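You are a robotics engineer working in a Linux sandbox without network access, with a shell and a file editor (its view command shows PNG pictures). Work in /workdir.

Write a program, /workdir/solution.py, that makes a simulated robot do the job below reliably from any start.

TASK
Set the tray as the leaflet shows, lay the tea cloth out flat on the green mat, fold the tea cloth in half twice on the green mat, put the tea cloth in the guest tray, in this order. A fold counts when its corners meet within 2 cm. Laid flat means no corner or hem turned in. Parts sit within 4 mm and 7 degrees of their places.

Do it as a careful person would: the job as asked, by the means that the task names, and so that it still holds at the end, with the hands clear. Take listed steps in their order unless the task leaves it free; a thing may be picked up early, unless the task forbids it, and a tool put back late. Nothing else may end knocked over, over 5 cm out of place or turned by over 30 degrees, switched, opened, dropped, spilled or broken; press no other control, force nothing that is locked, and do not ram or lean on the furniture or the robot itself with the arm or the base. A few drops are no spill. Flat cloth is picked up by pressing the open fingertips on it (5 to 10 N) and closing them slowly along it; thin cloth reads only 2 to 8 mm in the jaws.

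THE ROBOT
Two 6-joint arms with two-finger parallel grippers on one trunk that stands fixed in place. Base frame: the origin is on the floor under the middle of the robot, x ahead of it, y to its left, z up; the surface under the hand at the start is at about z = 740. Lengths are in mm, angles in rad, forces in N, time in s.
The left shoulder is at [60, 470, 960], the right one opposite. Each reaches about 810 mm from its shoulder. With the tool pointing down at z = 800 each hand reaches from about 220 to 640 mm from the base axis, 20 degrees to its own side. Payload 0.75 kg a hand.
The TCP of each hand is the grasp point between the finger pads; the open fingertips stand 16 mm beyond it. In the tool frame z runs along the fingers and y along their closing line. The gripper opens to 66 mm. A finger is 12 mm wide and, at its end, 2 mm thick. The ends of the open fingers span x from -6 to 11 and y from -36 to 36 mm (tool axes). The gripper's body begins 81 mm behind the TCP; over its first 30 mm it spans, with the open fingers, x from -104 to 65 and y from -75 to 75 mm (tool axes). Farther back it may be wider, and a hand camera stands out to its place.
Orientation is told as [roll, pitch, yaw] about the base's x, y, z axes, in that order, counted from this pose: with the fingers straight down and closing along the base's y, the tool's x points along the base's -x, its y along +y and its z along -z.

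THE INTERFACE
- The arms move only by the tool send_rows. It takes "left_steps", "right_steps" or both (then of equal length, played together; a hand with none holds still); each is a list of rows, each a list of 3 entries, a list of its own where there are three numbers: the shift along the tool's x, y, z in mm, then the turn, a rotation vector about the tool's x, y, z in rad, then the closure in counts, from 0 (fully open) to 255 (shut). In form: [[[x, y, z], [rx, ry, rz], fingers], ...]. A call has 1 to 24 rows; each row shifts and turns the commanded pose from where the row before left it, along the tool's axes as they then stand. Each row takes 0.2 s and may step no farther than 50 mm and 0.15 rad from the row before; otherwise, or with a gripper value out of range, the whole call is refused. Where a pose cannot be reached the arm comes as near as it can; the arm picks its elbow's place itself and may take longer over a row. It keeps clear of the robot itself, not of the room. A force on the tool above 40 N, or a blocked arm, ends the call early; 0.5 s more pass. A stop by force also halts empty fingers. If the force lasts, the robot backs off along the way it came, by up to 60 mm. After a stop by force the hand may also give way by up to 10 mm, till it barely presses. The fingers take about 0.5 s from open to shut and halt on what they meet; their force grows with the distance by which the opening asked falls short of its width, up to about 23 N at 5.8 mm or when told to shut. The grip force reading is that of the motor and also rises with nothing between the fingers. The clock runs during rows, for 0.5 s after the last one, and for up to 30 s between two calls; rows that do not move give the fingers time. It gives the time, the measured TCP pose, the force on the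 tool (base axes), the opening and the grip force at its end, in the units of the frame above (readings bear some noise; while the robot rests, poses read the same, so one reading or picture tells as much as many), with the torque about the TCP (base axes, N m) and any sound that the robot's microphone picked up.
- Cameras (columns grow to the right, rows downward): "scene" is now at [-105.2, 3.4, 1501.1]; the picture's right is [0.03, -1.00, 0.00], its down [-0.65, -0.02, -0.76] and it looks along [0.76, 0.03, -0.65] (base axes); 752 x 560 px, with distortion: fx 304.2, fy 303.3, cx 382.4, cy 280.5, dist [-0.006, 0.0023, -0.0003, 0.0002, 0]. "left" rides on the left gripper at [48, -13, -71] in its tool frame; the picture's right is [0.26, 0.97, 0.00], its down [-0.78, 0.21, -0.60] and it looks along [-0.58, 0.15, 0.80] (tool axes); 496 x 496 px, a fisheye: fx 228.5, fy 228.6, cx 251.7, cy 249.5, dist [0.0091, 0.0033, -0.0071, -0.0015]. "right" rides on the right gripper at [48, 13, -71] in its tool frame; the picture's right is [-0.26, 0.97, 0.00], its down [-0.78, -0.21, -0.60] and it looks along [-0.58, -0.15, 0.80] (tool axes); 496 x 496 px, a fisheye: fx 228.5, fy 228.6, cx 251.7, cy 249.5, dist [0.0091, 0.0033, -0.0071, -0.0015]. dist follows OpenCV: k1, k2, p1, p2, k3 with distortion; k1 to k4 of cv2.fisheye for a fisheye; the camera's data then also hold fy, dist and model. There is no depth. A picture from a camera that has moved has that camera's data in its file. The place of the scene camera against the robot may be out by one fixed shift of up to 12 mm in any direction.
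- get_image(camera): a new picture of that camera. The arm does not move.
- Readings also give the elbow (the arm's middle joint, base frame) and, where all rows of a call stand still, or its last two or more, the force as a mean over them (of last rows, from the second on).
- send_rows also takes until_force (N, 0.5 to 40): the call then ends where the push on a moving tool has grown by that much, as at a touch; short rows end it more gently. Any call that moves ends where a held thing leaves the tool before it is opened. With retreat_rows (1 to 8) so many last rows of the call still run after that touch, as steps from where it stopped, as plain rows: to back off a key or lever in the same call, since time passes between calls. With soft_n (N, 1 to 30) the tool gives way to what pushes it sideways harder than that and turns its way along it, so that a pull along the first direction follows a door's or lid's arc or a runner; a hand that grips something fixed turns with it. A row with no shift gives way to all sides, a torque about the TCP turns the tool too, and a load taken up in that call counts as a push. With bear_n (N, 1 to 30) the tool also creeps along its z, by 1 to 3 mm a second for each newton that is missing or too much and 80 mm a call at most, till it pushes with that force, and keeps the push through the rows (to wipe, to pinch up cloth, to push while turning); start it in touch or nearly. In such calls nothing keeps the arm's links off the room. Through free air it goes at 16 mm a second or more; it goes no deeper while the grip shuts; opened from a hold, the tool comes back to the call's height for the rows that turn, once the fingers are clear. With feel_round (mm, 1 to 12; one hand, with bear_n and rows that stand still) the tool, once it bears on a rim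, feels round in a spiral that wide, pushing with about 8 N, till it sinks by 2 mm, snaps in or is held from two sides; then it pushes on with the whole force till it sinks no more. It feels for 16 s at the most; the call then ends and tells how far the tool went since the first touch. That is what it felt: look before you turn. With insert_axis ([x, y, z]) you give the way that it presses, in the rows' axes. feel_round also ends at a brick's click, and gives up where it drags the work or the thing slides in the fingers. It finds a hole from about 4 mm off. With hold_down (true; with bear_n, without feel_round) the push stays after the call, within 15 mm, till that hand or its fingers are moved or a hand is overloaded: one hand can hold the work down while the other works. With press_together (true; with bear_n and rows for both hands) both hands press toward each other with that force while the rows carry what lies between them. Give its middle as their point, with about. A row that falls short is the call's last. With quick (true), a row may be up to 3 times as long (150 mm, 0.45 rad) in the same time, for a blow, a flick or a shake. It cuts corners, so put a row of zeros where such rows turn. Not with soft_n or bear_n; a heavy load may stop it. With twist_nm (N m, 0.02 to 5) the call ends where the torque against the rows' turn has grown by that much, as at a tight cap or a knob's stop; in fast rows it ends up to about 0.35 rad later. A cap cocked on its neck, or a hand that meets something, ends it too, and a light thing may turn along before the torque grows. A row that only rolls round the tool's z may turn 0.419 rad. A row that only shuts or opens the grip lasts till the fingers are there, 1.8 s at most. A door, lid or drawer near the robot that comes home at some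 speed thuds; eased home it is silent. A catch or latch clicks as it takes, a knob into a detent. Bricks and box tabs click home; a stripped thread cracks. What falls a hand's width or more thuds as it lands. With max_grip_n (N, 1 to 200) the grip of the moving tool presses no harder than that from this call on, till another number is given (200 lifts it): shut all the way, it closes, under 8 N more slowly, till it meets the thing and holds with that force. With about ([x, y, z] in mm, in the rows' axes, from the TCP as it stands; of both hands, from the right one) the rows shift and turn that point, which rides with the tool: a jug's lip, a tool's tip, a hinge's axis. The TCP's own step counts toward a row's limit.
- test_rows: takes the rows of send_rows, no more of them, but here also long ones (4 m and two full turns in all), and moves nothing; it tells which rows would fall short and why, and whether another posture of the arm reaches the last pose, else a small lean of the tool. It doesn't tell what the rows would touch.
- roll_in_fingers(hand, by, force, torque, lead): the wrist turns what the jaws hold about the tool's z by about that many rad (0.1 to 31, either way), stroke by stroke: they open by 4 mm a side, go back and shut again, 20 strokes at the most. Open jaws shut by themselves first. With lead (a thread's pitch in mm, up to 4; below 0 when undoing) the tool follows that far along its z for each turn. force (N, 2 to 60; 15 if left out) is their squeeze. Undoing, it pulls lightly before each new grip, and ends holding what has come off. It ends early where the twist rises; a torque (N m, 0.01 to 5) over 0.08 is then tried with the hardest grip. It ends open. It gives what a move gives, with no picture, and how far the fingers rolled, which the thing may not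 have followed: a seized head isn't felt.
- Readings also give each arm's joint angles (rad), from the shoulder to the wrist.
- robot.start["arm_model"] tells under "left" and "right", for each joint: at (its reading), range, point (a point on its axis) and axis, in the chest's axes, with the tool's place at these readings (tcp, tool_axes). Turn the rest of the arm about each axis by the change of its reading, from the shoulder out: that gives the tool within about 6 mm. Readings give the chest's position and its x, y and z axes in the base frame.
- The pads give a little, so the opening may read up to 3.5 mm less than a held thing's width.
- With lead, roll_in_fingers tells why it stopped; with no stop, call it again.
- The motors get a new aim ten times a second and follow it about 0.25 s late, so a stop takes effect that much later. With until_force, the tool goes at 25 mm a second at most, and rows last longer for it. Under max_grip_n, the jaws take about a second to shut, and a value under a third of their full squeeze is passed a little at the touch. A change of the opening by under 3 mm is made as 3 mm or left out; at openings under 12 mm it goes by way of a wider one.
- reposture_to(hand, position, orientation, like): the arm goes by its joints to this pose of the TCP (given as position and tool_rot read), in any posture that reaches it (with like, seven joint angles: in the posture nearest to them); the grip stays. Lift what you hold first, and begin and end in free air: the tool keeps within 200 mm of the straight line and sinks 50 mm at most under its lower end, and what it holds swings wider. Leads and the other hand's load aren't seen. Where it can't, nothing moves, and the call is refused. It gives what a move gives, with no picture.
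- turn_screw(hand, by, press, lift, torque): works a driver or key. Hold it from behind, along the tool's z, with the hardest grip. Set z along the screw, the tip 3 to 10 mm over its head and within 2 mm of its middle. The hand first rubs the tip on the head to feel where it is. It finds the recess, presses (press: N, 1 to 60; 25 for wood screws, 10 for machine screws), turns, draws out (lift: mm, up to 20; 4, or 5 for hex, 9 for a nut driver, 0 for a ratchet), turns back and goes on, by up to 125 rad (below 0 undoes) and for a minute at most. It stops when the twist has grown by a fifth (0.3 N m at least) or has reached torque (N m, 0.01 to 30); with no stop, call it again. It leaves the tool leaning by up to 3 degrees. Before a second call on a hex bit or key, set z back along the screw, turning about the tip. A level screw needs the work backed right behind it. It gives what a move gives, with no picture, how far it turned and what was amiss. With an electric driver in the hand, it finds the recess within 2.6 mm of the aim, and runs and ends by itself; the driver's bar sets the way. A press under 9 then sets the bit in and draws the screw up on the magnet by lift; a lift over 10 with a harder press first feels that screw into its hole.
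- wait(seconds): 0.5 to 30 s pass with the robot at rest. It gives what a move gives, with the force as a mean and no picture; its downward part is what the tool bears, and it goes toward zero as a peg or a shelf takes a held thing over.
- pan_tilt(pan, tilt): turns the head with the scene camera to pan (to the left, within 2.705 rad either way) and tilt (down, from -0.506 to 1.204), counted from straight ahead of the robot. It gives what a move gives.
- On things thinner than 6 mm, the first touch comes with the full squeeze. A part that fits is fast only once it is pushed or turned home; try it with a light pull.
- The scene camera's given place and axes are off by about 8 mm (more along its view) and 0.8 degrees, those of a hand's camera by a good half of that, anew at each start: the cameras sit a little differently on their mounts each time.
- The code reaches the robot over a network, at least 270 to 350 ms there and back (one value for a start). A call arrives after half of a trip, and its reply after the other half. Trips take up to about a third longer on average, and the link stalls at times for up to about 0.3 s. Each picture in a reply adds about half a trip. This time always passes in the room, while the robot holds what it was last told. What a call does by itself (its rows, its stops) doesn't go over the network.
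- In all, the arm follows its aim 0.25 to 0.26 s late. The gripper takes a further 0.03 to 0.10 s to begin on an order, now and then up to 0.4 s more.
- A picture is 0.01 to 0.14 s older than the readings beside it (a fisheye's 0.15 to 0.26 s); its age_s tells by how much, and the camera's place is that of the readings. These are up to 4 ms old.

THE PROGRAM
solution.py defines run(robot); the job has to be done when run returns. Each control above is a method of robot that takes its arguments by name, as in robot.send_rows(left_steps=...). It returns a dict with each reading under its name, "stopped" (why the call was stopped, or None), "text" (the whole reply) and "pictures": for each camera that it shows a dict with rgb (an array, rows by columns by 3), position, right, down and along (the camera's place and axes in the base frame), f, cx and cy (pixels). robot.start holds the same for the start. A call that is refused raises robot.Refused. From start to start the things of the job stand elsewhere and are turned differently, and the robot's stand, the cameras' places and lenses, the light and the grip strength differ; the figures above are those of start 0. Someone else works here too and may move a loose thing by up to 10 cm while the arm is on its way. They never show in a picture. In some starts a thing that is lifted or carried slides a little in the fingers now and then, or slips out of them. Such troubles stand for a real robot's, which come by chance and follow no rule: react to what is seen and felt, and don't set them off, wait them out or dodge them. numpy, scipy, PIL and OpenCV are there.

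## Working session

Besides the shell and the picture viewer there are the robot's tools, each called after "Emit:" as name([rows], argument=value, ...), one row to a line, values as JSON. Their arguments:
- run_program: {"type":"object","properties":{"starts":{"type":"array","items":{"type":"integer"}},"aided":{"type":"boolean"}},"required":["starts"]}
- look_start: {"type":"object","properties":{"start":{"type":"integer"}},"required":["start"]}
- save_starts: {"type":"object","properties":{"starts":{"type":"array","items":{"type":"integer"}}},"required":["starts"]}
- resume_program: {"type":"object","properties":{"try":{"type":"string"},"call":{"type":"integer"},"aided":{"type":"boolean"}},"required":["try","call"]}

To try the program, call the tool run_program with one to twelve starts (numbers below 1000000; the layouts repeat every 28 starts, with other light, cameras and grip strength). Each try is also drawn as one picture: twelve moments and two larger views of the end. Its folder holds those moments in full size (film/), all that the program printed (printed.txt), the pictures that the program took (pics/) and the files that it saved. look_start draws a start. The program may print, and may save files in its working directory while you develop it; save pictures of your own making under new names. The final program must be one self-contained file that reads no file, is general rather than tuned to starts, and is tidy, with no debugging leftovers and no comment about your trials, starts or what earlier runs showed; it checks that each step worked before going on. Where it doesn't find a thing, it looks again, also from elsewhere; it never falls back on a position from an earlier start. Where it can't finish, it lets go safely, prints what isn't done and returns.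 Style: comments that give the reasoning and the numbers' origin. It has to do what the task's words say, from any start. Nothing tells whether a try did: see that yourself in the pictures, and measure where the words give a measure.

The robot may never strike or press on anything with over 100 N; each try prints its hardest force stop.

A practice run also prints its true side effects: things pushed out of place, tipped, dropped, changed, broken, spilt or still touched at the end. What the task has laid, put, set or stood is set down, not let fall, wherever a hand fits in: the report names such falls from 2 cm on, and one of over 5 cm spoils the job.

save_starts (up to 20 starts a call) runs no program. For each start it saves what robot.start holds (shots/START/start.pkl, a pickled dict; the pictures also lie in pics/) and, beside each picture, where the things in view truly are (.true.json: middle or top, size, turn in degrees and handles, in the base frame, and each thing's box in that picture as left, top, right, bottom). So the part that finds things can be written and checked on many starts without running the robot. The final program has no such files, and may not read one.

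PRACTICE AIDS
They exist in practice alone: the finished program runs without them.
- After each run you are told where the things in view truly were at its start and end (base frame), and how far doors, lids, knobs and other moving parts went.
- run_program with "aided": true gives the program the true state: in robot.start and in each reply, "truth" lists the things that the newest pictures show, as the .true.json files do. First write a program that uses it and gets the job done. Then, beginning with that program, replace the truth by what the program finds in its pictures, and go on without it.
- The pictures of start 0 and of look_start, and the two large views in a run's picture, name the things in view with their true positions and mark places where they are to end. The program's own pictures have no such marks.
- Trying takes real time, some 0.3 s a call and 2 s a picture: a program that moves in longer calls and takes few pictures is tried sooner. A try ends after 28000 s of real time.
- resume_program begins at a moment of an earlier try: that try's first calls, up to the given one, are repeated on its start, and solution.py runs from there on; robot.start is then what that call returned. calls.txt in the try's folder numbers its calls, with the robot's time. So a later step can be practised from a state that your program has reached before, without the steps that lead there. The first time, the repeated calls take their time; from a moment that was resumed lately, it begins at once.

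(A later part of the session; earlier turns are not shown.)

```bash
cd /workdir && for s in 36 44 45 49; do echo "== $s"; grep -v "SNAP\|press\|TEXT" runs/106_start$s/out.txt | cut -c1-215; done
```

```text
== 36
[28] layout 8 t 40.30
[30] SURVEY in t 48 area 0.28 box 166 178 0.32 791.00 [[287, 217, 750], [337, 55, 749], [467, 91, 745], [435, 265, 745]] [170, 177, 156, 135, 220, 232]
[30] > out_of_basket
[38] pinched [7.2] [[287.0, 216.0, 749.0], [346.0, 62.0, 800.0], [468.0, 90.0, 745.0], [435.0, 265.0, 745.0]]
[46] SURVEY out_of_basket t 97 area 0.45 box 225 271 0.45 795.00 [[294, 62, 748], [470, -128, 741], [467, 110, 772], [367, 196, 745]] [259, 132, 153, 238, 180, 340]
[46] > draw_out True
[56] pinched [2.4] [[294.0, 62.0, 748.0], [473.0, -126.0, 767.0], [467.0, 110.0, 772.0], [367.0, 196.0, 745.0]]
[64] SURVEY draw_out t 139 area 0.52 box 313 221 0.52 783.00 [[304, -64, 741], [515, -261, 741], [478, 9, 751], [399, 54, 783]] [289, 91, 151, 273, 189, 336]
[67] > make_room (np.float64(-265.76004731337014), np.float64(44.239952686629834)) [382.  162.    0.3]
[69] SURVEY room t 157 area 0.53 box 325 222 0.54 774.00 [[304, -64, 741], [515, -261, 741], [478, 9, 751], [394, 89, 763]] [289, 116, 178, 273, 189, 370]
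[69] > hang_and_lay True True {'left': [301.0, -61.0], 'right': [518.0, -253.0]}
[80] pinched [2.4, 2.7] [[307.0, -66.0, 777.0], [511.0, -254.0, 759.0], [478.0, 9.0, 751.0], [394.0, 91.0, 759.0]]
[91] SURVEY hang_and_lay t 222 area 0.85 lack 5.3 0.89 769.00 [[306, 29, 748], [324, -237, 741], [592, -265, 745], [603, 35, 743]] [267, 300, 297, 269, 410, 390]
[96] > stroke {'left': ([361.0, 7.0], [0.0, 25.0]), 'right': ([359.0, -208.0], [-0.0, -25.0])}
[98] SURVEY stroke t 242 area 0.95 lack 0.9 0.99 751.00 [[305, 42, 747], [307, -255, 741], [594, -264, 745], [606, 35, 743]] [297, 299, 301, 287, 421, 417]
[98] > first_fold
[102] aim off [1.4, 1.0]
[108] pinched [2.7, 2.7] [[332.0, 42.0, 746.0], [335.0, -256.0, 741.0], [573.0, -259.0, 743.0], [569.0, 41.0, 743.0]]
[111] {'left': np.float64(-8.165724815035816), 'right': np.float64(2.4789390802893507)}
[118] laid tips [[344, -43, 747], [607, -38, 765]] w [2.7, 2.7] C [[332, -179, 748], [630, -163, 741], [633, -148, 741], [332, -160, 741]] [298, 301, 19, 15] 785.00
[124] > second_fold
[128] raised tips [[369, -89, 848], [290, -641, 984]] w [2.7, 31.8] C [[325, -184, 758], [624, -157, 741], [626, -142, 741], [325, -160, 743]] [300, 301, 24, 15] 857.00
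[133] under tips [[369, -90, 850], [371, -162, 759]] w [2.7, 65.7] C [[322, -157, 743], [624, -156, 741], [625, -140, 741], [340, -137, 744]] [302, 285, 27, 16] 858.00
[138] shut tips [[369, -90, 850], [371, -160, 760]] w [2.7, 2.4] C [[325, -175, 768], [622, -156, 741], [625, -140, 741], [348, -159, 755]] [297, 278, 27, 16] 858.00
[145] foot goal [ 450.  -100.    -1.6] seen [ 462.4 -113.3   -1.7] -1.73 true [[283, -172, 915], [414, -200, 741], [454, -175, 741], [272, -169, 885]] [134, 182, 11, 47]
[149] down tips [[442, -42, 753], [422, -152, 753]] w [2.7, 2.4] C [[435, -173, 782], [414, -200, 741], [454, -176, 741], [414, -174, 765]] [34, 40, 21, 47] 783.00
[158] SURVEY second_fold t 405 area 0.26 box 168 165 0.28 764.00 [[480, -182, 742], [414, -203, 741], [454, -180, 741], [451, -184, 746]] [69, 5, 29, 46, 26, 42]
[158] packet [ 403.3 -115.    -0. ] (array([168.7, 165.3]), 1.0456210811958364) in tray [197.7 -73.3] [365.1  95.4]
[158] > slide_packet
[166] SURVEY slide_packet t 436 area 0.27 box 163 175 0.29 763.00 [[488, -39, 741], [506, -107, 741], [483, -67, 741], [488, -67, 759]] [70, 5, 28, 46, 28, 44]
[166] packet [ 421.5 -115.1    1.5] (array([163.4, 175.1]), 1.0881769807101487) in tray [188.3 -90.9] [363.5  79.2]
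[166] > into_tray
[175] tab tips [[289, 639, 986], [417, -178, 761]] w [60.6, 7.8] C [[484, -33, 741], [505, -104, 741], [482, -64, 741], [487, -65, 753]] [74, 5, 32, 46] 789.00
[178] down tips [[288, 638, 986], [414, -457, 765]] w [60.6, 7.5] C [[481, -301, 747], [508, -380, 747], [487, -340, 747], [485, -341, 752]] [84, 2, 40, 46] 788.00
[185] SURVEY into_tray t 478 area 0.27 box 162 189 0.29 772.00 [[483, -324, 747], [507, -403, 747], [487, -363, 748], [486, -364, 753]] [83, 1, 40, 45, 39, 44]
[185] packet None (array([162.5, 189.7]), 1.0920722740668596) in tray [-120.8  -96.7] [70.3 68.8]
[185] Traceback (most recent call last):
  File "solution.py", line 2476, in go
    try: f(Rec(robot))
         ~^^^^^^^^^^^^
  File "solution.py", line 2608, in run
    J.fold_and_stow(); P('DONE',gaps(),local(J.tray,J.survey().place)-COMPARTMENT)
    ~~~~~~~~~~~~~~~^^
  File "solution.py", line 2419, in fold_and_stow
    place, box = self.packet(shape, yaw), self.compartment()
                 ~~~~~~~~~~~^^^^^^^^^^^^
  File "solution.py", line 2525, in packet
    if r is None and STOP: raise TimeoutError
                           ^^^^^^^^^^^^^^^^^^
TimeoutError

[185] real 828.80
== 44
[28] layout 16 t 39.40
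[30] SURVEY in t 47 area 0.28 box 165 183 0.32 791.00 [[310, 364, 750], [322, 195, 749], [457, 200, 745], [465, 377, 745]] [169, 177, 156, 135, 220, 231]
[30] > out_of_basket
[39] pinched [3.0] [[309.0, 364.0, 750.0], [320.0, 207.0, 801.0], [456.0, 200.0, 745.0], [466.0, 377.0, 746.0]]
[47] SURVEY out_of_basket t 93 area 0.52 box 284 251 0.52 803.00 [[268, 174, 741], [470, -35, 741], [496, 190, 743], [391, 318, 745]] [291, 166, 189, 226, 229, 362]
[50] > make_room (np.float64(-172.446242420937), np.float64(181.553757579063)) [392. 286.   0.]
[52] SURVEY room t 109 area 0.53 box 286 253 0.53 802.00 [[266, 205, 741], [463, -13, 741], [492, 215, 743], [389, 343, 745]] [294, 164, 185, 230, 226, 364]
[52] > hang_and_lay True True {'left': [266.0, 202.0], 'right': [464.0, -18.0]}
[63] pinched [2.3, 2.3] [[288.0, 191.0, 752.0], [439.0, 1.0, 741.0], [492.0, 216.0, 743.0], [390.0, 343.0, 745.0]]
[65] STOP stopped in row 2 (right hand): the force on the tool changed by as much as was asked; the commanded pose now l
[74] SURVEY hang_and_lay t 169 area 0.83 lack 5.8 0.87 767.00 [[304, 152, 741], [333, -121, 741], [570, -136, 744], [590, 163, 744]] [275, 300, 286, 237, 392, 383]
[80] > stroke {'left': ([379.0, 131.0], [-0.0, 29.0]), 'right': ([380.0, -77.0], [0.0, -29.0])}
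[82] SURVEY stroke t 189 area 0.89 lack 3.6 0.93 760.00 [[293, 155, 741], [331, -135, 741], [576, -135, 744], [590, 164, 744]] [292, 299, 297, 245, 405, 396]
[89] > stroke {'left': ([578.0, 144.0], [3.0, 4.0]), 'right': ([349.0, -121.0], [-31.0, -8.0])}
[91] SURVEY stroke t 211 area 0.93 lack 1.6 0.97 751.00 [[295, 158, 741], [297, -133, 741], [579, -138, 744], [592, 162, 744]] [291, 300, 297, 282, 410, 417]
[97] > stroke {'left': ([312.0, 136.0], [-4.0, 10.0]), 'right': ([564.0, -124.0], [14.0, -4.0])}
[99] SURVEY stroke t 232 area 0.96 lack 0.7 0.99 750.00 [[293, 163, 741], [297, -133, 741], [591, -135, 743], [592, 162, 744]] [296, 297, 299, 294, 421, 417]
[99] > first_fold
[103] aim off [-0.9, 0.8]
[109] pinched [2.3, 2.3] [[321.0, 168.0, 741.0], [323.0, -130.0, 741.0], [563.0, -132.0, 743.0], [556.0, 167.0, 744.0]]
[112] {'left': np.float64(-2.8636799293421262), 'right': np.float64(5.601767046697603)}
[119] laid tips [[343, -36, 750], [607, -31, 756]] w [2.3, 2.3] C [[329, -170, 741], [625, -149, 744], [629, -136, 741], [328, -147, 741]] [297, 301, 23, 14] 774.00
[125] > second_fold
[129] raised tips [[365, -85, 847], [289, -640, 985]] w [1.9, 32.3] C [[321, -169, 750], [619, -143, 744], [622, -129, 741], [323, -146, 741]] [299, 300, 23, 14] 855.00
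[134] under tips [[366, -86, 850], [349, -151, 758]] w [2.3, 66.1] C [[319, -162, 747], [619, -143, 744], [622, -129, 741], [323, -145, 741]] [301, 299, 17, 14] 858.00
[139] shut tips [[366, -86, 850], [351, -149, 759]] w [2.3, 2.7] C [[320, -162, 754], [616, -143, 745], [619, -130, 741], [326, -149, 752]] [297, 294, 14, 13] 858.00
[146] foot goal [450.  -90.4  -1.6] seen [ 453.  -107.    -1.7] -1.74 true [[283, -163, 893], [438, -178, 745], [449, -164, 741], [278, -161, 895]] [156, 171, 5, 18]
[150] down tips [[431, -40, 753], [412, -146, 753]] w [2.3, 2.7] C [[410, -170, 766], [433, -178, 745], [444, -166, 741], [411, -167, 769]] [24, 33, 3, 16] 771.00
[159] SURVEY second_fold t 392 area 0.26 box 162 157 0.28 761.00 [[448, -165, 755], [432, -176, 744], [444, -162, 741], [438, -164, 758]] [19, 6, 10, 18, 5, 13]
[159] packet [387.3 -96.2  -0.1] (array([162.7, 157.5]), 1.043347058330678) in tray [123.6 -52.1] [287.1 108.9]
[159] > slide_packet
[167] SURVEY slide_packet t 424 area 0.25 box 166 165 0.28 761.00 [[483, -7, 741], [500, -25, 743], [486, -15, 741], [485, -18, 749]] [25, 3, 11, 17, 9, 17]
[167] packet [423.6 -82.9   1.6] (array([166., 165.]), 1.0144789565381995) in tray [136.8 -92.4] [301.8  73.8]
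[167] > into_tray
[176] tab tips [[291, 641, 987], [425, -139, 760]] w [60.0, 1.9] C [[489, -8, 741], [502, -24, 743], [488, -14, 741], [492, -28, 751]] [21, 15, 20, 17] 773.00
[176] > recover the folded cloth could not be pinched
[176] trying again: the folded cloth could not be pinched
[180] SURVEY recover t 457 area 0.25 box 163 164 0.27 768.00 [[488, -5, 741], [501, -21, 743], [487, -11, 741], [491, -25, 750]] [21, 15, 20, 17, 6, 11]
[180] packet [429.8 -79.9   1.5] (array([163.3, 164.1]), 1.0132668301360317) in tray [136.9 -93.3] [302.7  68.8]
[180] > slide_packet
[187] SURVEY slide_packet t 477 area 0.25 box 163 165 0.27 768.00 [[476, 0, 741], [490, -15, 743], [476, -6, 741], [481, -20, 751]] [21, 15, 21, 17, 6, 10]
[187] packet [419.1 -77.9   1.6] (array([163., 165.]), 1.0192456349086336) in tray [141.8 -86.3] [306.7  76.8]
[187] > into_tray
[196] tab tips [[292, 639, 987], [420, -131, 761]] w [32.3, 2.7] C [[478, -2, 741], [490, -20, 743], [476, -9, 741], [483, -30, 752]] [21, 22, 29, 17] 779.00
[196] > recover the folded cloth could not be pinched
[196] trying again: the folded cloth could not be pinched
[200] SURVEY recover t 505 area 0.26 box 162 164 0.27 767.00 [[476, 1, 741], [489, -17, 743], [475, -7, 741], [482, -27, 752]] [22, 21, 29, 17, 8, 12]
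[200] packet [419.6 -78.    1.5] (array([162.8, 164.9]), 1.0226996428395043) in tray [139.8 -84.3] [305.7  77.8]
[200] > into_tray
[211] tab tips [[290, 640, 983], [418, -134, 758]] w [32.3, 3.0] C [[480, -9, 741], [492, -30, 743], [478, -17, 741], [486, -42, 752]] [23, 25, 33, 18] 785.00
[214] down tips [[290, 640, 983], [413, -363, 764]] w [32.3, 3.0] C [[468, -223, 747], [485, -249, 749], [470, -233, 747], [482, -264, 758]] [31, 33, 43, 22] 784.00
[221] SURVEY into_tray t 548 area 0.27 box 158 179 0.28 771.00 [[467, -221, 747], [483, -246, 749], [468, -231, 747], [482, -261, 758]] [30, 33, 43, 21, 10, 15]
[221] packet None (array([158.5, 179.6]), 1.077340117137548) in tray [-101.2  -83.6] [75.8 77.7]
[221] Traceback (most recent call last):
  File "solution.py", line 2476, in go
    try: f(Rec(robot))
         ~^^^^^^^^^^^^
  File "solution.py", line 2608, in run
    J.fold_and_stow(); P('DONE',gaps(),local(J.tray,J.survey().place)-COMPARTMENT)
    ~~~~~~~~~~~~~~~^^
  File "solution.py", line 2419, in fold_and_stow
    place, box = self.packet(shape, yaw), self.compartment()
                 ~~~~~~~~~~~^^^^^^^^^^^^
  File "solution.py", line 2525, in packet
    if r is None and STOP: raise TimeoutError
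                           ^^^^^^^^^^^^^^^^^^
TimeoutError

[221] real 983.62
== 45
[28] layout 17 t 38.70
[30] SURVEY in t 46 area 0.29 box 165 185 0.32 791.00 [[329, 367, 750], [299, 200, 749], [431, 172, 745], [483, 342, 745]] [170, 178, 156, 135, 220, 232]
[30] > out_of_basket
[38] pinched [2.1] [[326.0, 369.0, 755.0], [300.0, 201.0, 788.0], [431.0, 173.0, 745.0], [482.0, 342.0, 745.0]]
[46] SURVEY out_of_basket t 96 area 0.58 box 259 310 0.59 784.00 [[256, 90, 741], [489, -80, 741], [446, 179, 770], [351, 265, 745]] [288, 128, 199, 263, 210, 372]
[46] > hang_and_lay True True {'left': [255.0, 89.0], 'right': [489.0, -83.0]}
[57] pinched [2.1, 2.1] [[256.0, 86.0, 776.0], [491.0, -73.0, 771.0], [445.0, 178.0, 770.0], [351.0, 265.0, 745.0]]
[67] SURVEY hang_and_lay t 151 area 0.81 lack 6.7 0.86 765.00 [[311, 115, 758], [343, -170, 741], [576, -171, 741], [572, 104, 741]] [287, 275, 261, 233, 390, 357]
[75] > stroke {'left': ([337.0, 99.0], [-20.0, 8.0]), 'right': ([565.0, -154.0], [33.0, -8.0])}
[77] SURVEY stroke t 173 area 0.87 lack 4.0 0.92 768.00 [[288, 114, 746], [348, -177, 741], [615, -162, 741], [562, 115, 741]] [297, 282, 274, 267, 428, 362]
[83] > stroke {'left': ([560.0, 110.0], [15.0, 14.0]), 'right': ([360.0, -159.0], [-24.0, -19.0])}
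[85] SURVEY stroke t 194 area 0.91 lack 2.6 0.95 763.00 [[298, 117, 746], [322, -181, 741], [607, -163, 741], [574, 120, 741]] [299, 285, 276, 286, 417, 393]
[89] > stroke {'left': ([462.0, 101.0], [-1.0, 16.0]), 'right': ([481.0, -131.0], [1.0, -16.0])}
[91] SURVEY stroke t 212 area 0.92 lack 2.3 0.96 755.00 [[297, 122, 746], [319, -176, 742], [606, -165, 741], [574, 120, 741]] [299, 287, 277, 287, 422, 391]
[97] > stroke {'left': ([568.0, 114.0], [11.0, 7.0]), 'right': ([336.0, -162.0], [-10.0, -5.0])}
[99] SURVEY stroke t 233 area 0.94 box 305 298 0.98 755.00 [[302, 124, 746], [312, -174, 741], [606, -167, 741], [584, 117, 741]] [298, 285, 282, 294, 421, 398]
[99] > hang_and_lay True True {'left': [311.0, -178.0], 'right': [603.0, -165.0]}
[111] pinched [2.1, 2.5] [[308.0, 124.0, 746.0], [340.0, -166.0, 741.0], [608.0, -147.0, 752.0], [591.0, 103.0, 741.0]]
[127] SURVEY hang_and_lay t 314 area 0.90 lack 3.3 0.94 759.00 [[598, 139, 746], [330, 115, 741], [307, -149, 753], [593, -159, 741]] [269, 286, 298, 265, 409, 380]
[133] > stroke {'left': ([341.0, 95.0], [-22.0, 21.0]), 'right': ([583.0, -138.0], [14.0, -10.0])}
[135] SURVEY stroke t 335 area 0.90 lack 3.0 0.94 756.00 [[588, 136, 747], [314, 137, 755], [309, -144, 754], [601, -158, 741]] [274, 292, 294, 281, 395, 412]
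[141] > stroke {'left': ([569.0, 119.0], [19.0, 9.0]), 'right': ([331.0, -134.0], [-9.0, -11.0])}
[143] SURVEY stroke t 356 area 0.96 lack 0.9 1.00 749.00 [[604, 141, 744], [310, 139, 747], [303, -157, 749], [600, -156, 741]] [294, 297, 297, 296, 424, 414]
[143] > first_fold
[147] aim off [1.7, -0.3]
[156] pinched [2.1, 2.1] [[579.0, 140.0, 745.0], [339.0, 140.0, 747.0], [329.0, -157.0, 749.0], [572.0, -158.0, 741.0]]
[159] {'left': np.float64(8.645803422458542), 'right': np.float64(-0.24521123419778235)}
[166] laid tips [[345, -49, 750], [607, -41, 756]] w [2.1, 2.3] C [[319, -159, 741], [330, -166, 751], [616, -161, 757], [614, -140, 751]] [13, 21, 296, 286] 777.00
[172] > second_fold
[176] raised tips [[369, -98, 851], [289, -639, 983]] w [2.1, 32.3] C [[316, -169, 744], [325, -163, 757], [613, -157, 757], [609, -137, 751]] [11, 20, 295, 288] 862.00
[181] under tips [[370, -100, 853], [340, -156, 760]] w [2.1, 65.9] C [[316, -169, 745], [325, -163, 758], [613, -157, 757], [609, -137, 751]] [11, 20, 295, 288] 863.00
[186] shut tips [[370, -100, 853], [341, -155, 760]] w [2.1, 2.5] C [[314, -163, 744], [326, -162, 756], [612, -157, 757], [607, -137, 751]] [12, 21, 294, 286] 863.00
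[193] foot goal [ 450.  -100.    -1.6] seen [ 463.8 -113.3   -1.7] -1.68 true [[285, -177, 884], [283, -164, 887], [443, -184, 757], [441, -163, 751]] [13, 21, 157, 161]
[197] down tips [[441, -48, 755], [427, -155, 753]] w [2.1, 2.3] C [[415, -173, 771], [428, -171, 760], [439, -180, 760], [443, -168, 751]] [13, 13, 28, 14] 775.00
[206] SURVEY second_fold t 511 area 0.25 box 159 157 0.27 771.00 [[457, -180, 755], [472, -166, 741], [446, -183, 752], [447, -172, 746]] [21, 11, 13, 31, 11, 26]
[206] packet [ 399.3 -106.9   -0. ] (array([159.4, 157.6]), 0.9932291837544323) in tray [164.7 -68.6] [322.7  95.1]
[206] > slide_packet
[214] SURVEY slide_packet t 542 area 0.24 box 159 163 0.28 772.00 [[487, -47, 758], [472, -32, 741], [490, -59, 752], [479, -58, 746]] [21, 11, 14, 32, 12, 27]
[214] packet [ 418.  -110.     1.5] (array([159.8, 163.1]), 0.9747011554639399) in tray [157.8 -83. ] [321.7  76.1]
[214] > into_tray
[225] tab tips [[289, 640, 982], [417, -168, 760]] w [59.2, 7.6] C [[493, -55, 755], [478, -39, 741], [492, -61, 750], [481, -61, 744]] [22, 11, 13, 26] 776.00
[228] down tips [[288, 640, 982], [413, -410, 765]] w [59.2, 7.8] C [[492, -298, 760], [476, -278, 748], [490, -296, 757], [480, -296, 751]] [26, 10, 12, 23] 783.00
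[235] SURVEY into_tray t 583 area 0.24 box 154 166 0.26 775.00 [[492, -296, 760], [476, -276, 748], [490, -295, 758], [480, -294, 751]] [26, 10, 12, 24, 2, 18]
[235] packet [ 420.7 -360.6    1.5] (array([154.1, 166.3]), 0.9514148638003609) in tray [-97.2 -90. ] [70.6 71.7]
[237] SURVEY into_tray t 586 area 0.24 box 154 166 0.26 775.00 [[492, -296, 760], [476, -276, 748], [490, -295, 758], [480, -294, 751]] [26, 10, 12, 24, 2, 18]
[237] DONE [26, 10, 12, 24, 2, 18] [ 8.4 -9.7]
[237] real 998.94
== 49
[28] layout 21 t 40.20
[30] SURVEY in t 48 area 0.28 box 164 183 0.32 791.00 [[308, 321, 750], [303, 151, 749], [438, 143, 745], [464, 318, 745]] [170, 177, 156, 135, 220, 232]
[30] > out_of_basket
[38] pinched [2.9] [[307.0, 321.0, 751.0], [307.0, 155.0, 795.0], [437.0, 143.0, 745.0], [464.0, 318.0, 746.0]]
[46] SURVEY out_of_basket t 100 area 0.48 box 218 303 0.48 785.00 [[294, 95, 741], [477, -115, 741], [461, 108, 745], [367, 214, 745]] [279, 142, 140, 224, 168, 347]
[46] > hang_and_lay True True {'left': [294.0, 97.0], 'right': [478.0, -119.0]}
[58] pinched [4.0, 2.9] [[293.0, 102.0, 744.0], [478.0, -109.0, 770.0], [461.0, 108.0, 745.0], [355.0, 194.0, 745.0]]
[68] SURVEY hang_and_lay t 161 area 0.58 box 243 278 0.63 777.00 [[293, 68, 741], [372, -187, 750], [583, -89, 741], [389, 120, 741]] [267, 285, 109, 233, 330, 307]
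[68] > hang_and_lay False True {'left': [392.0, 119.0], 'right': [586.0, -89.0]}
[77] pinched [1.9, 2.6] [[290.0, 69.0, 741.0], [372.0, -192.0, 747.0], [577.0, -62.0, 756.0], [385.0, 113.0, 773.0]]
[79] STOP stopped in row 2 (left hand): the force on the tool changed by as much as was asked; the commanded pose now li
[88] SURVEY hang_and_lay t 218 area 0.89 lack 3.6 0.93 758.00 [[344, 115, 741], [329, -184, 743], [621, -188, 743], [629, 82, 748]] [299, 270, 287, 292, 411, 401]
[96] > stroke {'left': ([621.0, 63.0], [8.0, 24.0]), 'right': ([349.0, -169.0], [-9.0, -5.0])}
[98] SURVEY stroke t 241 area 0.94 lack 1.4 0.99 750.00 [[343, 114, 741], [322, -185, 742], [620, -196, 741], [634, 97, 742]] [300, 293, 291, 298, 416, 421]
[106] > stroke {'left': ([610.0, 47.0], [11.0, -0.0]), 'right': ([366.0, 58.0], [-11.0, 0.0])}
[109] SURVEY stroke t 266 area 0.94 lack 1.8 0.98 751.00 [[347, 117, 741], [323, -181, 742], [621, -200, 741], [641, 90, 743]] [299, 291, 295, 299, 419, 418]
[117] > stroke {'left': ([628.0, 71.0], [2.0, 12.0]), 'right': ([344.0, -167.0], [-6.0, -4.0])}
[119] SURVEY stroke t 289 area 0.94 lack 1.6 0.99 751.00 [[347, 117, 741], [322, -180, 742], [621, -201, 741], [641, 91, 742]] [298, 293, 295, 300, 420, 419]
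[124] > stroke {'left': ([363.0, 98.0], [-6.0, 1.0]), 'right': ([612.0, -181.0], [-1.0, -11.0])}
[126] SURVEY stroke t 309 area 0.95 lack 1.1 0.99 748.00 [[346, 119, 741], [322, -180, 742], [619, -206, 741], [641, 91, 742]] [300, 298, 296, 298, 424, 419]
[132] > stroke {'left': ([627.0, 73.0], [1.0, 5.0]), 'right': ([342.0, -167.0], [-8.0, -6.0])}
[134] SURVEY stroke t 330 area 0.95 lack 0.9 1.00 747.00 [[345, 117, 741], [319, -182, 742], [616, -209, 741], [642, 88, 742]] [300, 298, 298, 298, 424, 421]
[134] > first_fold
[138] aim off [-1.1, -0.1]
[148] pinched [2.4, 2.6] [[375.0, 112.0, 741.0], [355.0, -187.0, 741.0], [588.0, -207.0, 741.0], [611.0, 89.0, 743.0]]
[151] {'left': np.float64(-0.3432225121332948), 'right': np.float64(3.970057352294589)}
[158] laid tips [[343, -50, 750], [604, -42, 751]] w [2.1, 2.4] C [[327, -181, 741], [629, -163, 742], [631, -150, 741], [329, -163, 741]] [302, 302, 18, 13] 772.00
[164] > second_fold
[168] raised tips [[364, -99, 851], [287, -639, 989]] w [1.9, 32.3] C [[316, -169, 749], [618, -159, 742], [619, -146, 741], [322, -163, 743]] [302, 298, 8, 13] 859.00
[173] under tips [[365, -100, 852], [343, -156, 758]] w [2.1, 65.9] C [[315, -168, 751], [618, -159, 742], [619, -145, 741], [323, -161, 743]] [303, 296, 11, 14] 861.00
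[178] shut tips [[366, -100, 853], [344, -158, 757]] w [2.1, 2.6] C [[315, -167, 750], [617, -159, 742], [618, -145, 741], [323, -159, 745]] [302, 295, 11, 14] 861.00
[185] foot goal [ 450.  -100.    -1.6] seen [ 465.5 -119.2   -1.8] -1.80 true [[285, -170, 887], [451, -187, 742], [461, -171, 742], [277, -169, 883]] [168, 184, 8, 18]
[189] down tips [[449, -50, 755], [424, -155, 751]] w [2.2, 2.4] C [[418, -177, 762], [452, -186, 745], [462, -171, 742], [413, -174, 762]] [35, 49, 7, 17] 775.00
[198] SURVEY second_fold t 493 area 0.23 box 141 157 0.25 776.00 [[445, -184, 756], [450, -186, 745], [459, -170, 742], [445, -178, 767]] [5, 16, 6, 18, 20, 9]
[198] packet [ 405.5 -104.3   -0.1] (array([141.4, 157.7]), 0.914108235367328) in tray [212.6 -67.5] [377.3  86.6]
[198] > slide_packet
[206] SURVEY slide_packet t 525 area 0.23 box 166 148 0.25 767.00 [[497, -51, 743], [496, -47, 741], [479, -40, 741], [488, -53, 767]] [4, 16, 9, 18, 21, 10]
[206] packet [ 426.9 -107.3    1.6] (array([166. , 148.1]), 0.9272605305231952) in tray [220.2 -94.9] [368.2  72.4]
[206] > into_tray
[212] STOP stopped in row 13 (right hand): the held thing left the tool; the commanded pose is now the measured one
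[216] tab tips [[293, 641, 988], [431, -150, 769]] w [59.7, 2.6] C [[495, -49, 742], [493, -46, 741], [477, -38, 741], [487, -51, 764]] [4, 16, 8, 18] 795.00
[216] > recover the folded cloth could not be pinched
[216] trying again: the folded cloth could not be pinched
[220] SURVEY recover t 560 area 0.23 box 164 149 0.25 766.00 [[493, -47, 742], [491, -44, 741], [475, -37, 741], [484, -50, 766]] [4, 16, 9, 17, 21, 9]
[220] packet [ 422.6 -109.7    1.6] (array([164. , 149.4]), 0.9284733449302847) in tray [216.2 -89.2] [365.6  75.1]
[220] > into_tray
[229] tab tips [[290, 640, 985], [423, -156, 760]] w [31.7, 3.2] C [[495, -53, 742], [493, -50, 741], [476, -42, 742], [487, -57, 765]] [4, 19, 9, 19] 794.00
[232] down tips [[290, 640, 985], [413, -459, 766]] w [31.7, 3.0] C [[469, -341, 749], [469, -337, 747], [452, -328, 749], [462, -348, 770]] [4, 22, 10, 19] 784.00
[239] SURVEY into_tray t 601 area 0.24 box 153 160 0.25 776.00 [[468, -339, 749], [468, -336, 747], [451, -326, 749], [460, -347, 772]] [3, 23, 11, 20, 21, 14]
[239] packet [ 418.  -420.8    1.8] (array([153.1, 160.3]), 0.9503273263670298) in tray [-107.6  -88.3] [66.5 83.6]
[239] > slide_packet
[248] SURVEY slide_packet t 624 area 0.23 box 155 154 0.25 773.00 [[471, -338, 748], [469, -334, 747], [451, -324, 748], [465, -344, 766]] [4, 24, 8, 21, 24, 11]
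[248] packet [ 414.4 -413.8    1.7] (array([155.4, 154.7]), 0.9336314365791157) in tray [-98.6 -86.6] [68.6 83.6]
[250] SURVEY slide_packet t 626 area 0.23 box 155 154 0.25 773.00 [[471, -338, 748], [469, -334, 747], [451, -324, 748], [465, -344, 766]] [4, 24, 8, 21, 24, 11]
[250] DONE [4, 24, 8, 21, 24, 11] [  0.6 -12.7]
[250] real 1109.30
```

```bash
cd /workdir && for s in 50 29 30 37 54; do echo "== $s"; grep -v "SNAP\|press\|TEXT\|^ \|^$\|> stroke\|pinched \[" runs/106_start$s/out.txt | sed 's/SURVEY//' | awk '{ if ($0 ~ /lack|box/) print substr($0,1,72); else print substr($0,1,200)}'; done
```

```text
== 50
[28] layout 22 t 40.10
[30]  in t 48 area 0.29 box 166 185 0.32 791.00 [[282, 439, 750], [296, 
[30] > out_of_basket
[47]  out_of_basket t 103 area 0.61 box 284 278 0.61 774.00 [[236, 127, 
[47] > hang_and_lay True True {'left': [235.0, 127.0], 'right': [480.0, -23.0]}
[70]  hang_and_lay t 165 area 0.91 lack 2.6 0.96 760.00 [[312, 161, 760]
[78]  stroke t 186 area 0.94 lack 1.3 0.99 752.00 [[298, 158, 752], [307
[84]  stroke t 203 area 0.96 lack 0.7 0.99 749.00 [[297, 161, 748], [307
[84] > first_fold
[88] aim off [1.1, -0.1]
[100] {'left': np.float64(-6.157282723692049), 'right': np.float64(2.102056582290004)}
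[105] > recover a move was refused: row 1 steps farther than a row can; nothing moved
[105] trying again: a move was refused: row 1 steps farther than a row can; nothing moved
[112]  recover t 267 area 0.49 box 317 153 0.51 760.00 [[252, -100, 748]
[112] > hang_and_lay True True {'left': [252.0, -103.0], 'right': [552.0, -86.0]}
[135]  hang_and_lay t 331 area 0.26 box 106 298 0.28 771.00 [[332, 163, 
[135] > hang_and_lay False True {'left': [441.0, 156.0], 'right': [417.0, -138.0]}
[159] > recover a corner of the tea cloth could not be pinched
[159] trying again: a corner of the tea cloth could not be pinched
[164]  recover t 387 area 0.28 box 116 294 0.29 764.00 [[319, 174, 746],
[164] > hang_and_lay False True {'left': [435.0, 168.0], 'right': [441.0, -111.0]}
[184]  hang_and_lay t 445 area 0.39 box 134 308 0.42 766.00 [[514, 187, 
[184] > hang_and_lay True True {'left': [511.0, 180.0], 'right': [514.0, -102.0]}
[206]  hang_and_lay t 509 area 0.37 box 137 299 0.39 769.00 [[314, 166, 
[206] > hang_and_lay False True {'left': [414.0, 149.0], 'right': [432.0, -140.0]}
[230]  hang_and_lay t 570 area 0.61 box 212 332 0.62 765.00 [[538, 184, 
[230] > hang_and_lay True True {'left': [405.0, 106.0], 'right': [498.0, -175.0]}
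[251]  hang_and_lay t 632 area 0.90 lack 3.1 0.93 760.00 [[602, 161, 742
[260]  stroke t 655 area 0.95 lack 0.8 0.98 758.00 [[600, 163, 741], [59
[260] > first_fold
[264] aim off [0.5, 8.2]
[274] {'left': np.float64(0.8679655644318842), 'right': np.float64(5.705837710973228)}
[279] > recover a move was refused: row 1 steps farther than a row can; nothing moved
[279] trying again: a move was refused: row 1 steps farther than a row can; nothing moved
[286]  recover t 717 area 0.46 box 311 147 0.48 763.00 [[252, -84, 746],
[286] Traceback (most recent call last):
TimeoutError
[286] real 1191.82
== 29
[28] layout 1 t 41.10
[30]  in t 48 area 0.29 box 166 183 0.32 791.00 [[303, 311, 750], [321, 
[30] > out_of_basket
[47]  out_of_basket t 100 area 0.57 box 280 264 0.57 790.00 [[255, 51, 7
[47] > hang_and_lay True True {'left': [255.0, 48.0], 'right': [483.0, -128.0]}
[71]  hang_and_lay t 162 area 0.89 lack 3.3 0.92 758.00 [[314, 98, 748],
[79]  stroke t 184 area 0.96 lack 1.3 1.00 749.00 [[304, 102, 749], [310
[87]  stroke t 205 area 0.97 lack 0.5 1.00 747.00 [[301, 103, 745], [319
[87] > first_fold
[91] aim off [0.8, 0.2]
[102] {'left': np.float64(-4.44889098270076), 'right': np.float64(3.6942456455432904)}
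[107] > recover a move was refused: row 1 steps farther than a row can; nothing moved
[107] trying again: a move was refused: row 1 steps farther than a row can; nothing moved
[113]  recover t 261 area 0.21 box 301 96 0.27 804.00 [[322, -257, 741],
[113] > draw_out False
[119] STOP stopped in row 8 (right hand): the held thing left the tool; the commanded pose is now the measured one
[128]  draw_out t 300 area 0.30 box 289 157 0.33 793.00 [[254, -217, 741
[128] > draw_out False
[147]  draw_out t 348 area 0.33 box 298 152 0.36 780.00 [[325, -225, 741
[147] > draw_out False
[162]  draw_out t 388 area 0.32 box 302 134 0.35 779.00 [[270, -167, 741
[162] > hang_and_lay True True {'left': [276.0, -170.0], 'right': [549.0, -157.0]}
[190] STOP stopped in row 5 (right hand): the force on the tool changed by as much as was asked; the commanded pose now l
[202]  hang_and_lay t 486 area 0.47 box 183 295 0.52 777.00 [[322, 62, 7
[202] > hang_and_lay True True {'left': [322.0, 44.0], 'right': [341.0, -184.0]}
[217] STOP stopped in row 3 (left hand): the force on the tool changed by as much as was asked; the commanded pose now li
[229]  hang_and_lay t 557 area 0.38 box 167 314 0.42 782.00 [[276, 49, 7
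[229] > hang_and_lay True False {'left': [286.0, 41.0], 'right': [367.0, -239.0]}
[237] STOP stopped in row 8 (left hand): the held thing left the tool; the commanded pose is now the measured one
[242] STOP stopped in row 4 (left hand): the force on the tool changed by as much as was asked; the commanded pose now li
[250] STOP stopped in row 5 (left hand): the force on the tool passed its limit at 40 N (the readings are from after the 
[250] > recover a move was stopped in row 5 (left hand): the force on the tool passed its limit at 40 N (the readings are from after the stop)
[250] trying again: a move was stopped in row 5 (left hand): the force on the tool passed its limit at 40 N (the readings are from after the stop)
[254]  recover t 622 area 0.29 box 177 304 0.32 777.00 [[311, 106, 747],
[254] > hang_and_lay True True {'left': [318.0, 100.0], 'right': [310.0, -162.0]}
[276]  hang_and_lay t 681 area 0.31 box 190 318 0.34 778.00 [[318, 92, 7
[276] Traceback (most recent call last):
TimeoutError
[276] real 1117.39
== 30
[28] layout 2 t 40.50
[31]  in t 50 area 0.29 box 167 184 0.32 791.00 [[287, 369, 750], [302, 
[31] > out_of_basket
[47]  out_of_basket t 95 area 0.44 box 198 280 0.44 804.00 [[271, 250, 7
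[47] > draw_out True
[67]  draw_out t 144 area 0.58 box 279 270 0.58 785.00 [[249, 58, 741], 
[70] > make_room (np.float64(-114.49355238664148), np.float64(193.50644761335852)) [386.  300.    0.1]
[72]  room t 160 area 0.58 box 292 254 0.58 785.00 [[249, 58, 741], [480
[72] > hang_and_lay True True {'left': [260.0, 61.0], 'right': [490.0, -102.0]}
[82] STOP stopped in row 8 (right hand): the held thing left the tool; the commanded pose is now the measured one
[97]  hang_and_lay t 224 area 0.78 lack 7.8 0.82 767.00 [[264, 190, 757]
[106]  stroke t 247 area 0.88 lack 3.9 0.91 764.00 [[243, 198, 745], [29
[113]  stroke t 267 area 0.89 lack 3.5 0.92 764.00 [[250, 201, 745], [28
[120]  stroke t 288 area 0.91 lack 2.5 0.95 763.00 [[251, 204, 746], [27
[127]  stroke t 308 area 0.92 lack 2.1 0.97 755.00 [[252, 203, 746], [26
[135]  stroke t 329 area 0.93 lack 1.9 0.96 755.00 [[252, 198, 748], [26
[142]  stroke t 348 area 0.93 lack 2.0 0.96 755.00 [[249, 195, 748], [26
[142] > hang_and_lay True True {'left': [277.0, -101.0], 'right': [564.0, -90.0]}
[169]  hang_and_lay t 412 area 0.89 lack 3.5 0.92 760.00 [[541, 217, 746
[177]  stroke t 434 area 0.88 lack 3.7 0.92 757.00 [[541, 217, 746], [25
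[179] > recover an arm fell short of its aim
[179] trying again: an arm fell short of its aim
[182] > recover an arm fell short of its aim
[182] trying again: an arm fell short of its aim
[186]  recover t 456 area 0.88 lack 3.7 0.92 757.00 [[541, 217, 746], [2
[186] > recover the hands would touch each other
[186] trying again: the hands would touch each other
[190]  recover t 462 area 0.88 lack 3.7 0.92 757.00 [[541, 217, 746], [2
[192] > recover an arm fell short of its aim
[192] trying again: an arm fell short of its aim
[197]  recover t 481 area 0.88 lack 3.7 0.92 757.00 [[541, 217, 746], [2
[197] > recover the hands would touch each other
[197] trying again: the hands would touch each other
[201]  recover t 487 area 0.88 lack 3.7 0.92 757.00 [[541, 217, 746], [2
[203] > recover an arm fell short of its aim
[203] trying again: an arm fell short of its aim
[208]  recover t 505 area 0.88 lack 3.7 0.92 757.00 [[541, 217, 746], [2
[219] > recover an arm fell short of its aim
[219] trying again: an arm fell short of its aim
[222] STOP stopped in row 1 (left hand): the arm was blocked (arm near the other arm); the commanded pose is now the meas
[222] > recover a move was stopped in row 1 (left hand): the arm was blocked (arm near the other arm)
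[222] trying again: a move was stopped in row 1 (left hand): the arm was blocked (arm near the other arm)
[227]  recover t 541 area 0.89 lack 3.5 0.92 756.00 [[555, 213, 747], [2
[236]  stroke t 564 area 0.88 lack 3.6 0.94 757.00 [[556, 219, 746], [26
[242]  stroke t 583 area 0.90 lack 2.8 0.95 757.00 [[563, 214, 744], [26
[251]  stroke t 606 area 0.92 lack 2.2 0.96 757.00 [[563, 219, 745], [26
[260]  stroke t 629 area 0.90 lack 3.0 0.95 755.00 [[564, 220, 745], [27
[267]  stroke t 650 area 0.89 lack 3.3 0.93 755.00 [[565, 219, 746], [27
[273]  stroke t 669 area 0.90 lack 2.8 0.94 757.00 [[572, 214, 744], [27
[273] > hang_and_lay True True {'left': [287.0, 188.0], 'right': [287.0, -90.0]}
[296]  hang_and_lay t 724 area 0.82 box 283 308 0.86 767.00 [[523, 231, 
[296] Traceback (most recent call last):
TimeoutError
[296] real 922.81
== 37
[28] layout 9 t 41.00
[30]  in t 49 area 0.28 box 166 184 0.33 791.00 [[296, 403, 750], [313, 
[30] > out_of_basket
[51]  out_of_basket t 99 area 0.63 box 284 291 0.62 780.00 [[241, 141, 7
[51] > hang_and_lay True True {'left': [240.0, 135.0], 'right': [472.0, -34.0]}
[75]  hang_and_lay t 161 area 0.86 lack 4.6 0.89 758.00 [[305, 141, 758]
[83]  stroke t 183 area 0.89 lack 3.4 0.93 758.00 [[297, 150, 746], [313
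[91]  stroke t 204 area 0.97 lack 0.7 1.00 749.00 [[303, 158, 747], [300
[91] > first_fold
[95] aim off [2.2, 0.7]
[104] {'left': np.float64(-7.1888700238227585), 'right': np.float64(5.85909687194129)}
[109] > recover a move was refused: row 1 steps farther than a row can; nothing moved
[109] trying again: a move was refused: row 1 steps farther than a row can; nothing moved
[116]  recover t 266 area 0.49 box 316 152 0.52 763.00 [[254, -106, 748]
[116] > hang_and_lay True True {'left': [574.0, 37.0], 'right': [262.0, 35.0]}
[127] STOP stopped in row 4 (right hand): the held thing left the tool; the commanded pose is now the measured one
[127] > recover a move was stopped in row 4 (right hand): the held thing left the tool
[127] trying again: a move was stopped in row 4 (right hand): the held thing left the tool
[131]  recover t 301 area 0.47 box 307 153 0.51 759.00 [[259, -90, 747],
[131] > hang_and_lay True True {'left': [266.0, -93.0], 'right': [570.0, -85.0]}
[157]  hang_and_lay t 363 area 0.32 box 121 301 0.33 777.00 [[324, 172, 
[157] > hang_and_lay False True {'left': [411.0, 160.0], 'right': [455.0, -121.0]}
[179]  hang_and_lay t 422 area 0.57 box 196 323 0.57 777.00 [[526, 174, 
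[179] > hang_and_lay True True {'left': [408.0, 101.0], 'right': [504.0, -181.0]}
[198]  hang_and_lay t 482 area 0.88 lack 4.0 0.91 759.00 [[590, 183, 743
[206]  stroke t 504 area 0.96 lack 1.0 1.00 751.00 [[591, 186, 743], [60
[206] > first_fold
[210] aim off [3.0, 2.2]
[222] {'left': np.float64(1.917719036032807), 'right': np.float64(7.488361007364674)}
[227] > recover a move was refused: row 1 steps farther than a row can; nothing moved
[227] trying again: a move was refused: row 1 steps farther than a row can; nothing moved
[234]  recover t 570 area 0.47 box 310 152 0.50 762.00 [[256, -104, 741]
[234] > hang_and_lay True True {'left': [255.0, -108.0], 'right': [558.0, -85.0]}
[255]  hang_and_lay t 632 area 0.44 box 194 302 0.45 781.00 [[337, 174, 
[255] > hang_and_lay False True {'left': [509.0, -18.0], 'right': [307.0, -132.0]}
[269] STOP stopped in row 4 (right hand): the force on the tool changed by as much as was asked; the commanded pose now l
[277]  hang_and_lay t 692 area 0.80 box 301 293 0.85 774.00 [[324, 163, 
[277] Traceback (most recent call last):
TimeoutError
[277] real 1091.82
== 54
[28] layout 26 t 39.20
[30]  in t 46 area 0.29 box 165 183 0.32 791.00 [[289, 315, 750], [296, 
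[30] > out_of_basket
[46]  out_of_basket t 94 area 0.56 box 274 270 0.57 782.00 [[249, 47, 74
[46] > hang_and_lay True True {'left': [249.0, 46.0], 'right': [471.0, -124.0]}
[67]  hang_and_lay t 148 area 0.82 lack 6.3 0.88 762.00 [[313, 82, 758],
[73]  stroke t 167 area 0.85 lack 5.0 0.90 763.00 [[299, 71, 746], [327,
[82]  stroke t 189 area 0.87 box 303 293 0.90 761.00 [[295, 74, 745], [3
[82] > hang_and_lay True True {'left': [596.0, 73.0], 'right': [296.0, 73.0]}
[102]  hang_and_lay t 244 area 0.95 lack 1.4 0.99 755.00 [[303, -198, 75
[111]  stroke t 265 area 0.97 lack 0.8 1.00 748.00 [[295, -198, 747], [5
[111] > first_fold
[115] aim off [-0.6, -1.3]
[125] {'left': np.float64(3.842050099143478), 'right': np.float64(21.338371735452768)}
[128] > recover the fold line could not be pinched evenly
[128] trying again: the fold line could not be pinched evenly
[132]  recover t 309 area 0.83 box 276 300 0.87 774.00 [[319, -203, 746]
[132] > hang_and_lay True True {'left': [347.0, 95.0], 'right': [324.0, -203.0]}
[153]  hang_and_lay t 370 area 0.93 lack 1.9 0.98 756.00 [[318, -196, 74
[159]  stroke t 388 area 0.97 lack 0.5 1.00 747.00 [[322, -203, 746], [6
[159] > first_fold
[163] aim off [0.5, 1.2]
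[179] {'left': np.float64(0.37279824134968464), 'right': np.float64(-4.408928378104207)}
[184] > recover a move was refused: row 1 steps farther than a row can; nothing moved
[184] trying again: a move was refused: row 1 steps farther than a row can; nothing moved
[190]  recover t 457 area 0.48 box 309 151 0.51 759.00 [[573, -188, 746]
[190] > hang_and_lay True True {'left': [282.0, -199.0], 'right': [582.0, -185.0]}
[218]  hang_and_lay t 541 area 0.91 lack 4.2 0.95 764.00 [[307, -190, 74
[228]  stroke t 565 area 0.92 box 305 298 0.97 752.00 [[307, -190, 748],
[228] > hang_and_lay False True {'left': [603.0, 103.0], 'right': [595.0, -189.0]}
[249]  hang_and_lay t 629 area 0.89 lack 4.9 0.93 762.00 [[350, -212, 74
[256]  stroke t 649 area 0.90 lack 3.7 0.94 756.00 [[342, -209, 748], [6
[262]  stroke t 668 area 0.86 lack 4.5 0.91 756.00 [[352, -214, 748], [6
[272]  stroke t 692 area 0.91 lack 3.1 0.94 757.00 [[337, -219, 746], [6
[272] Traceback (most recent call last):
TimeoutError
[272] real 1086.57
```

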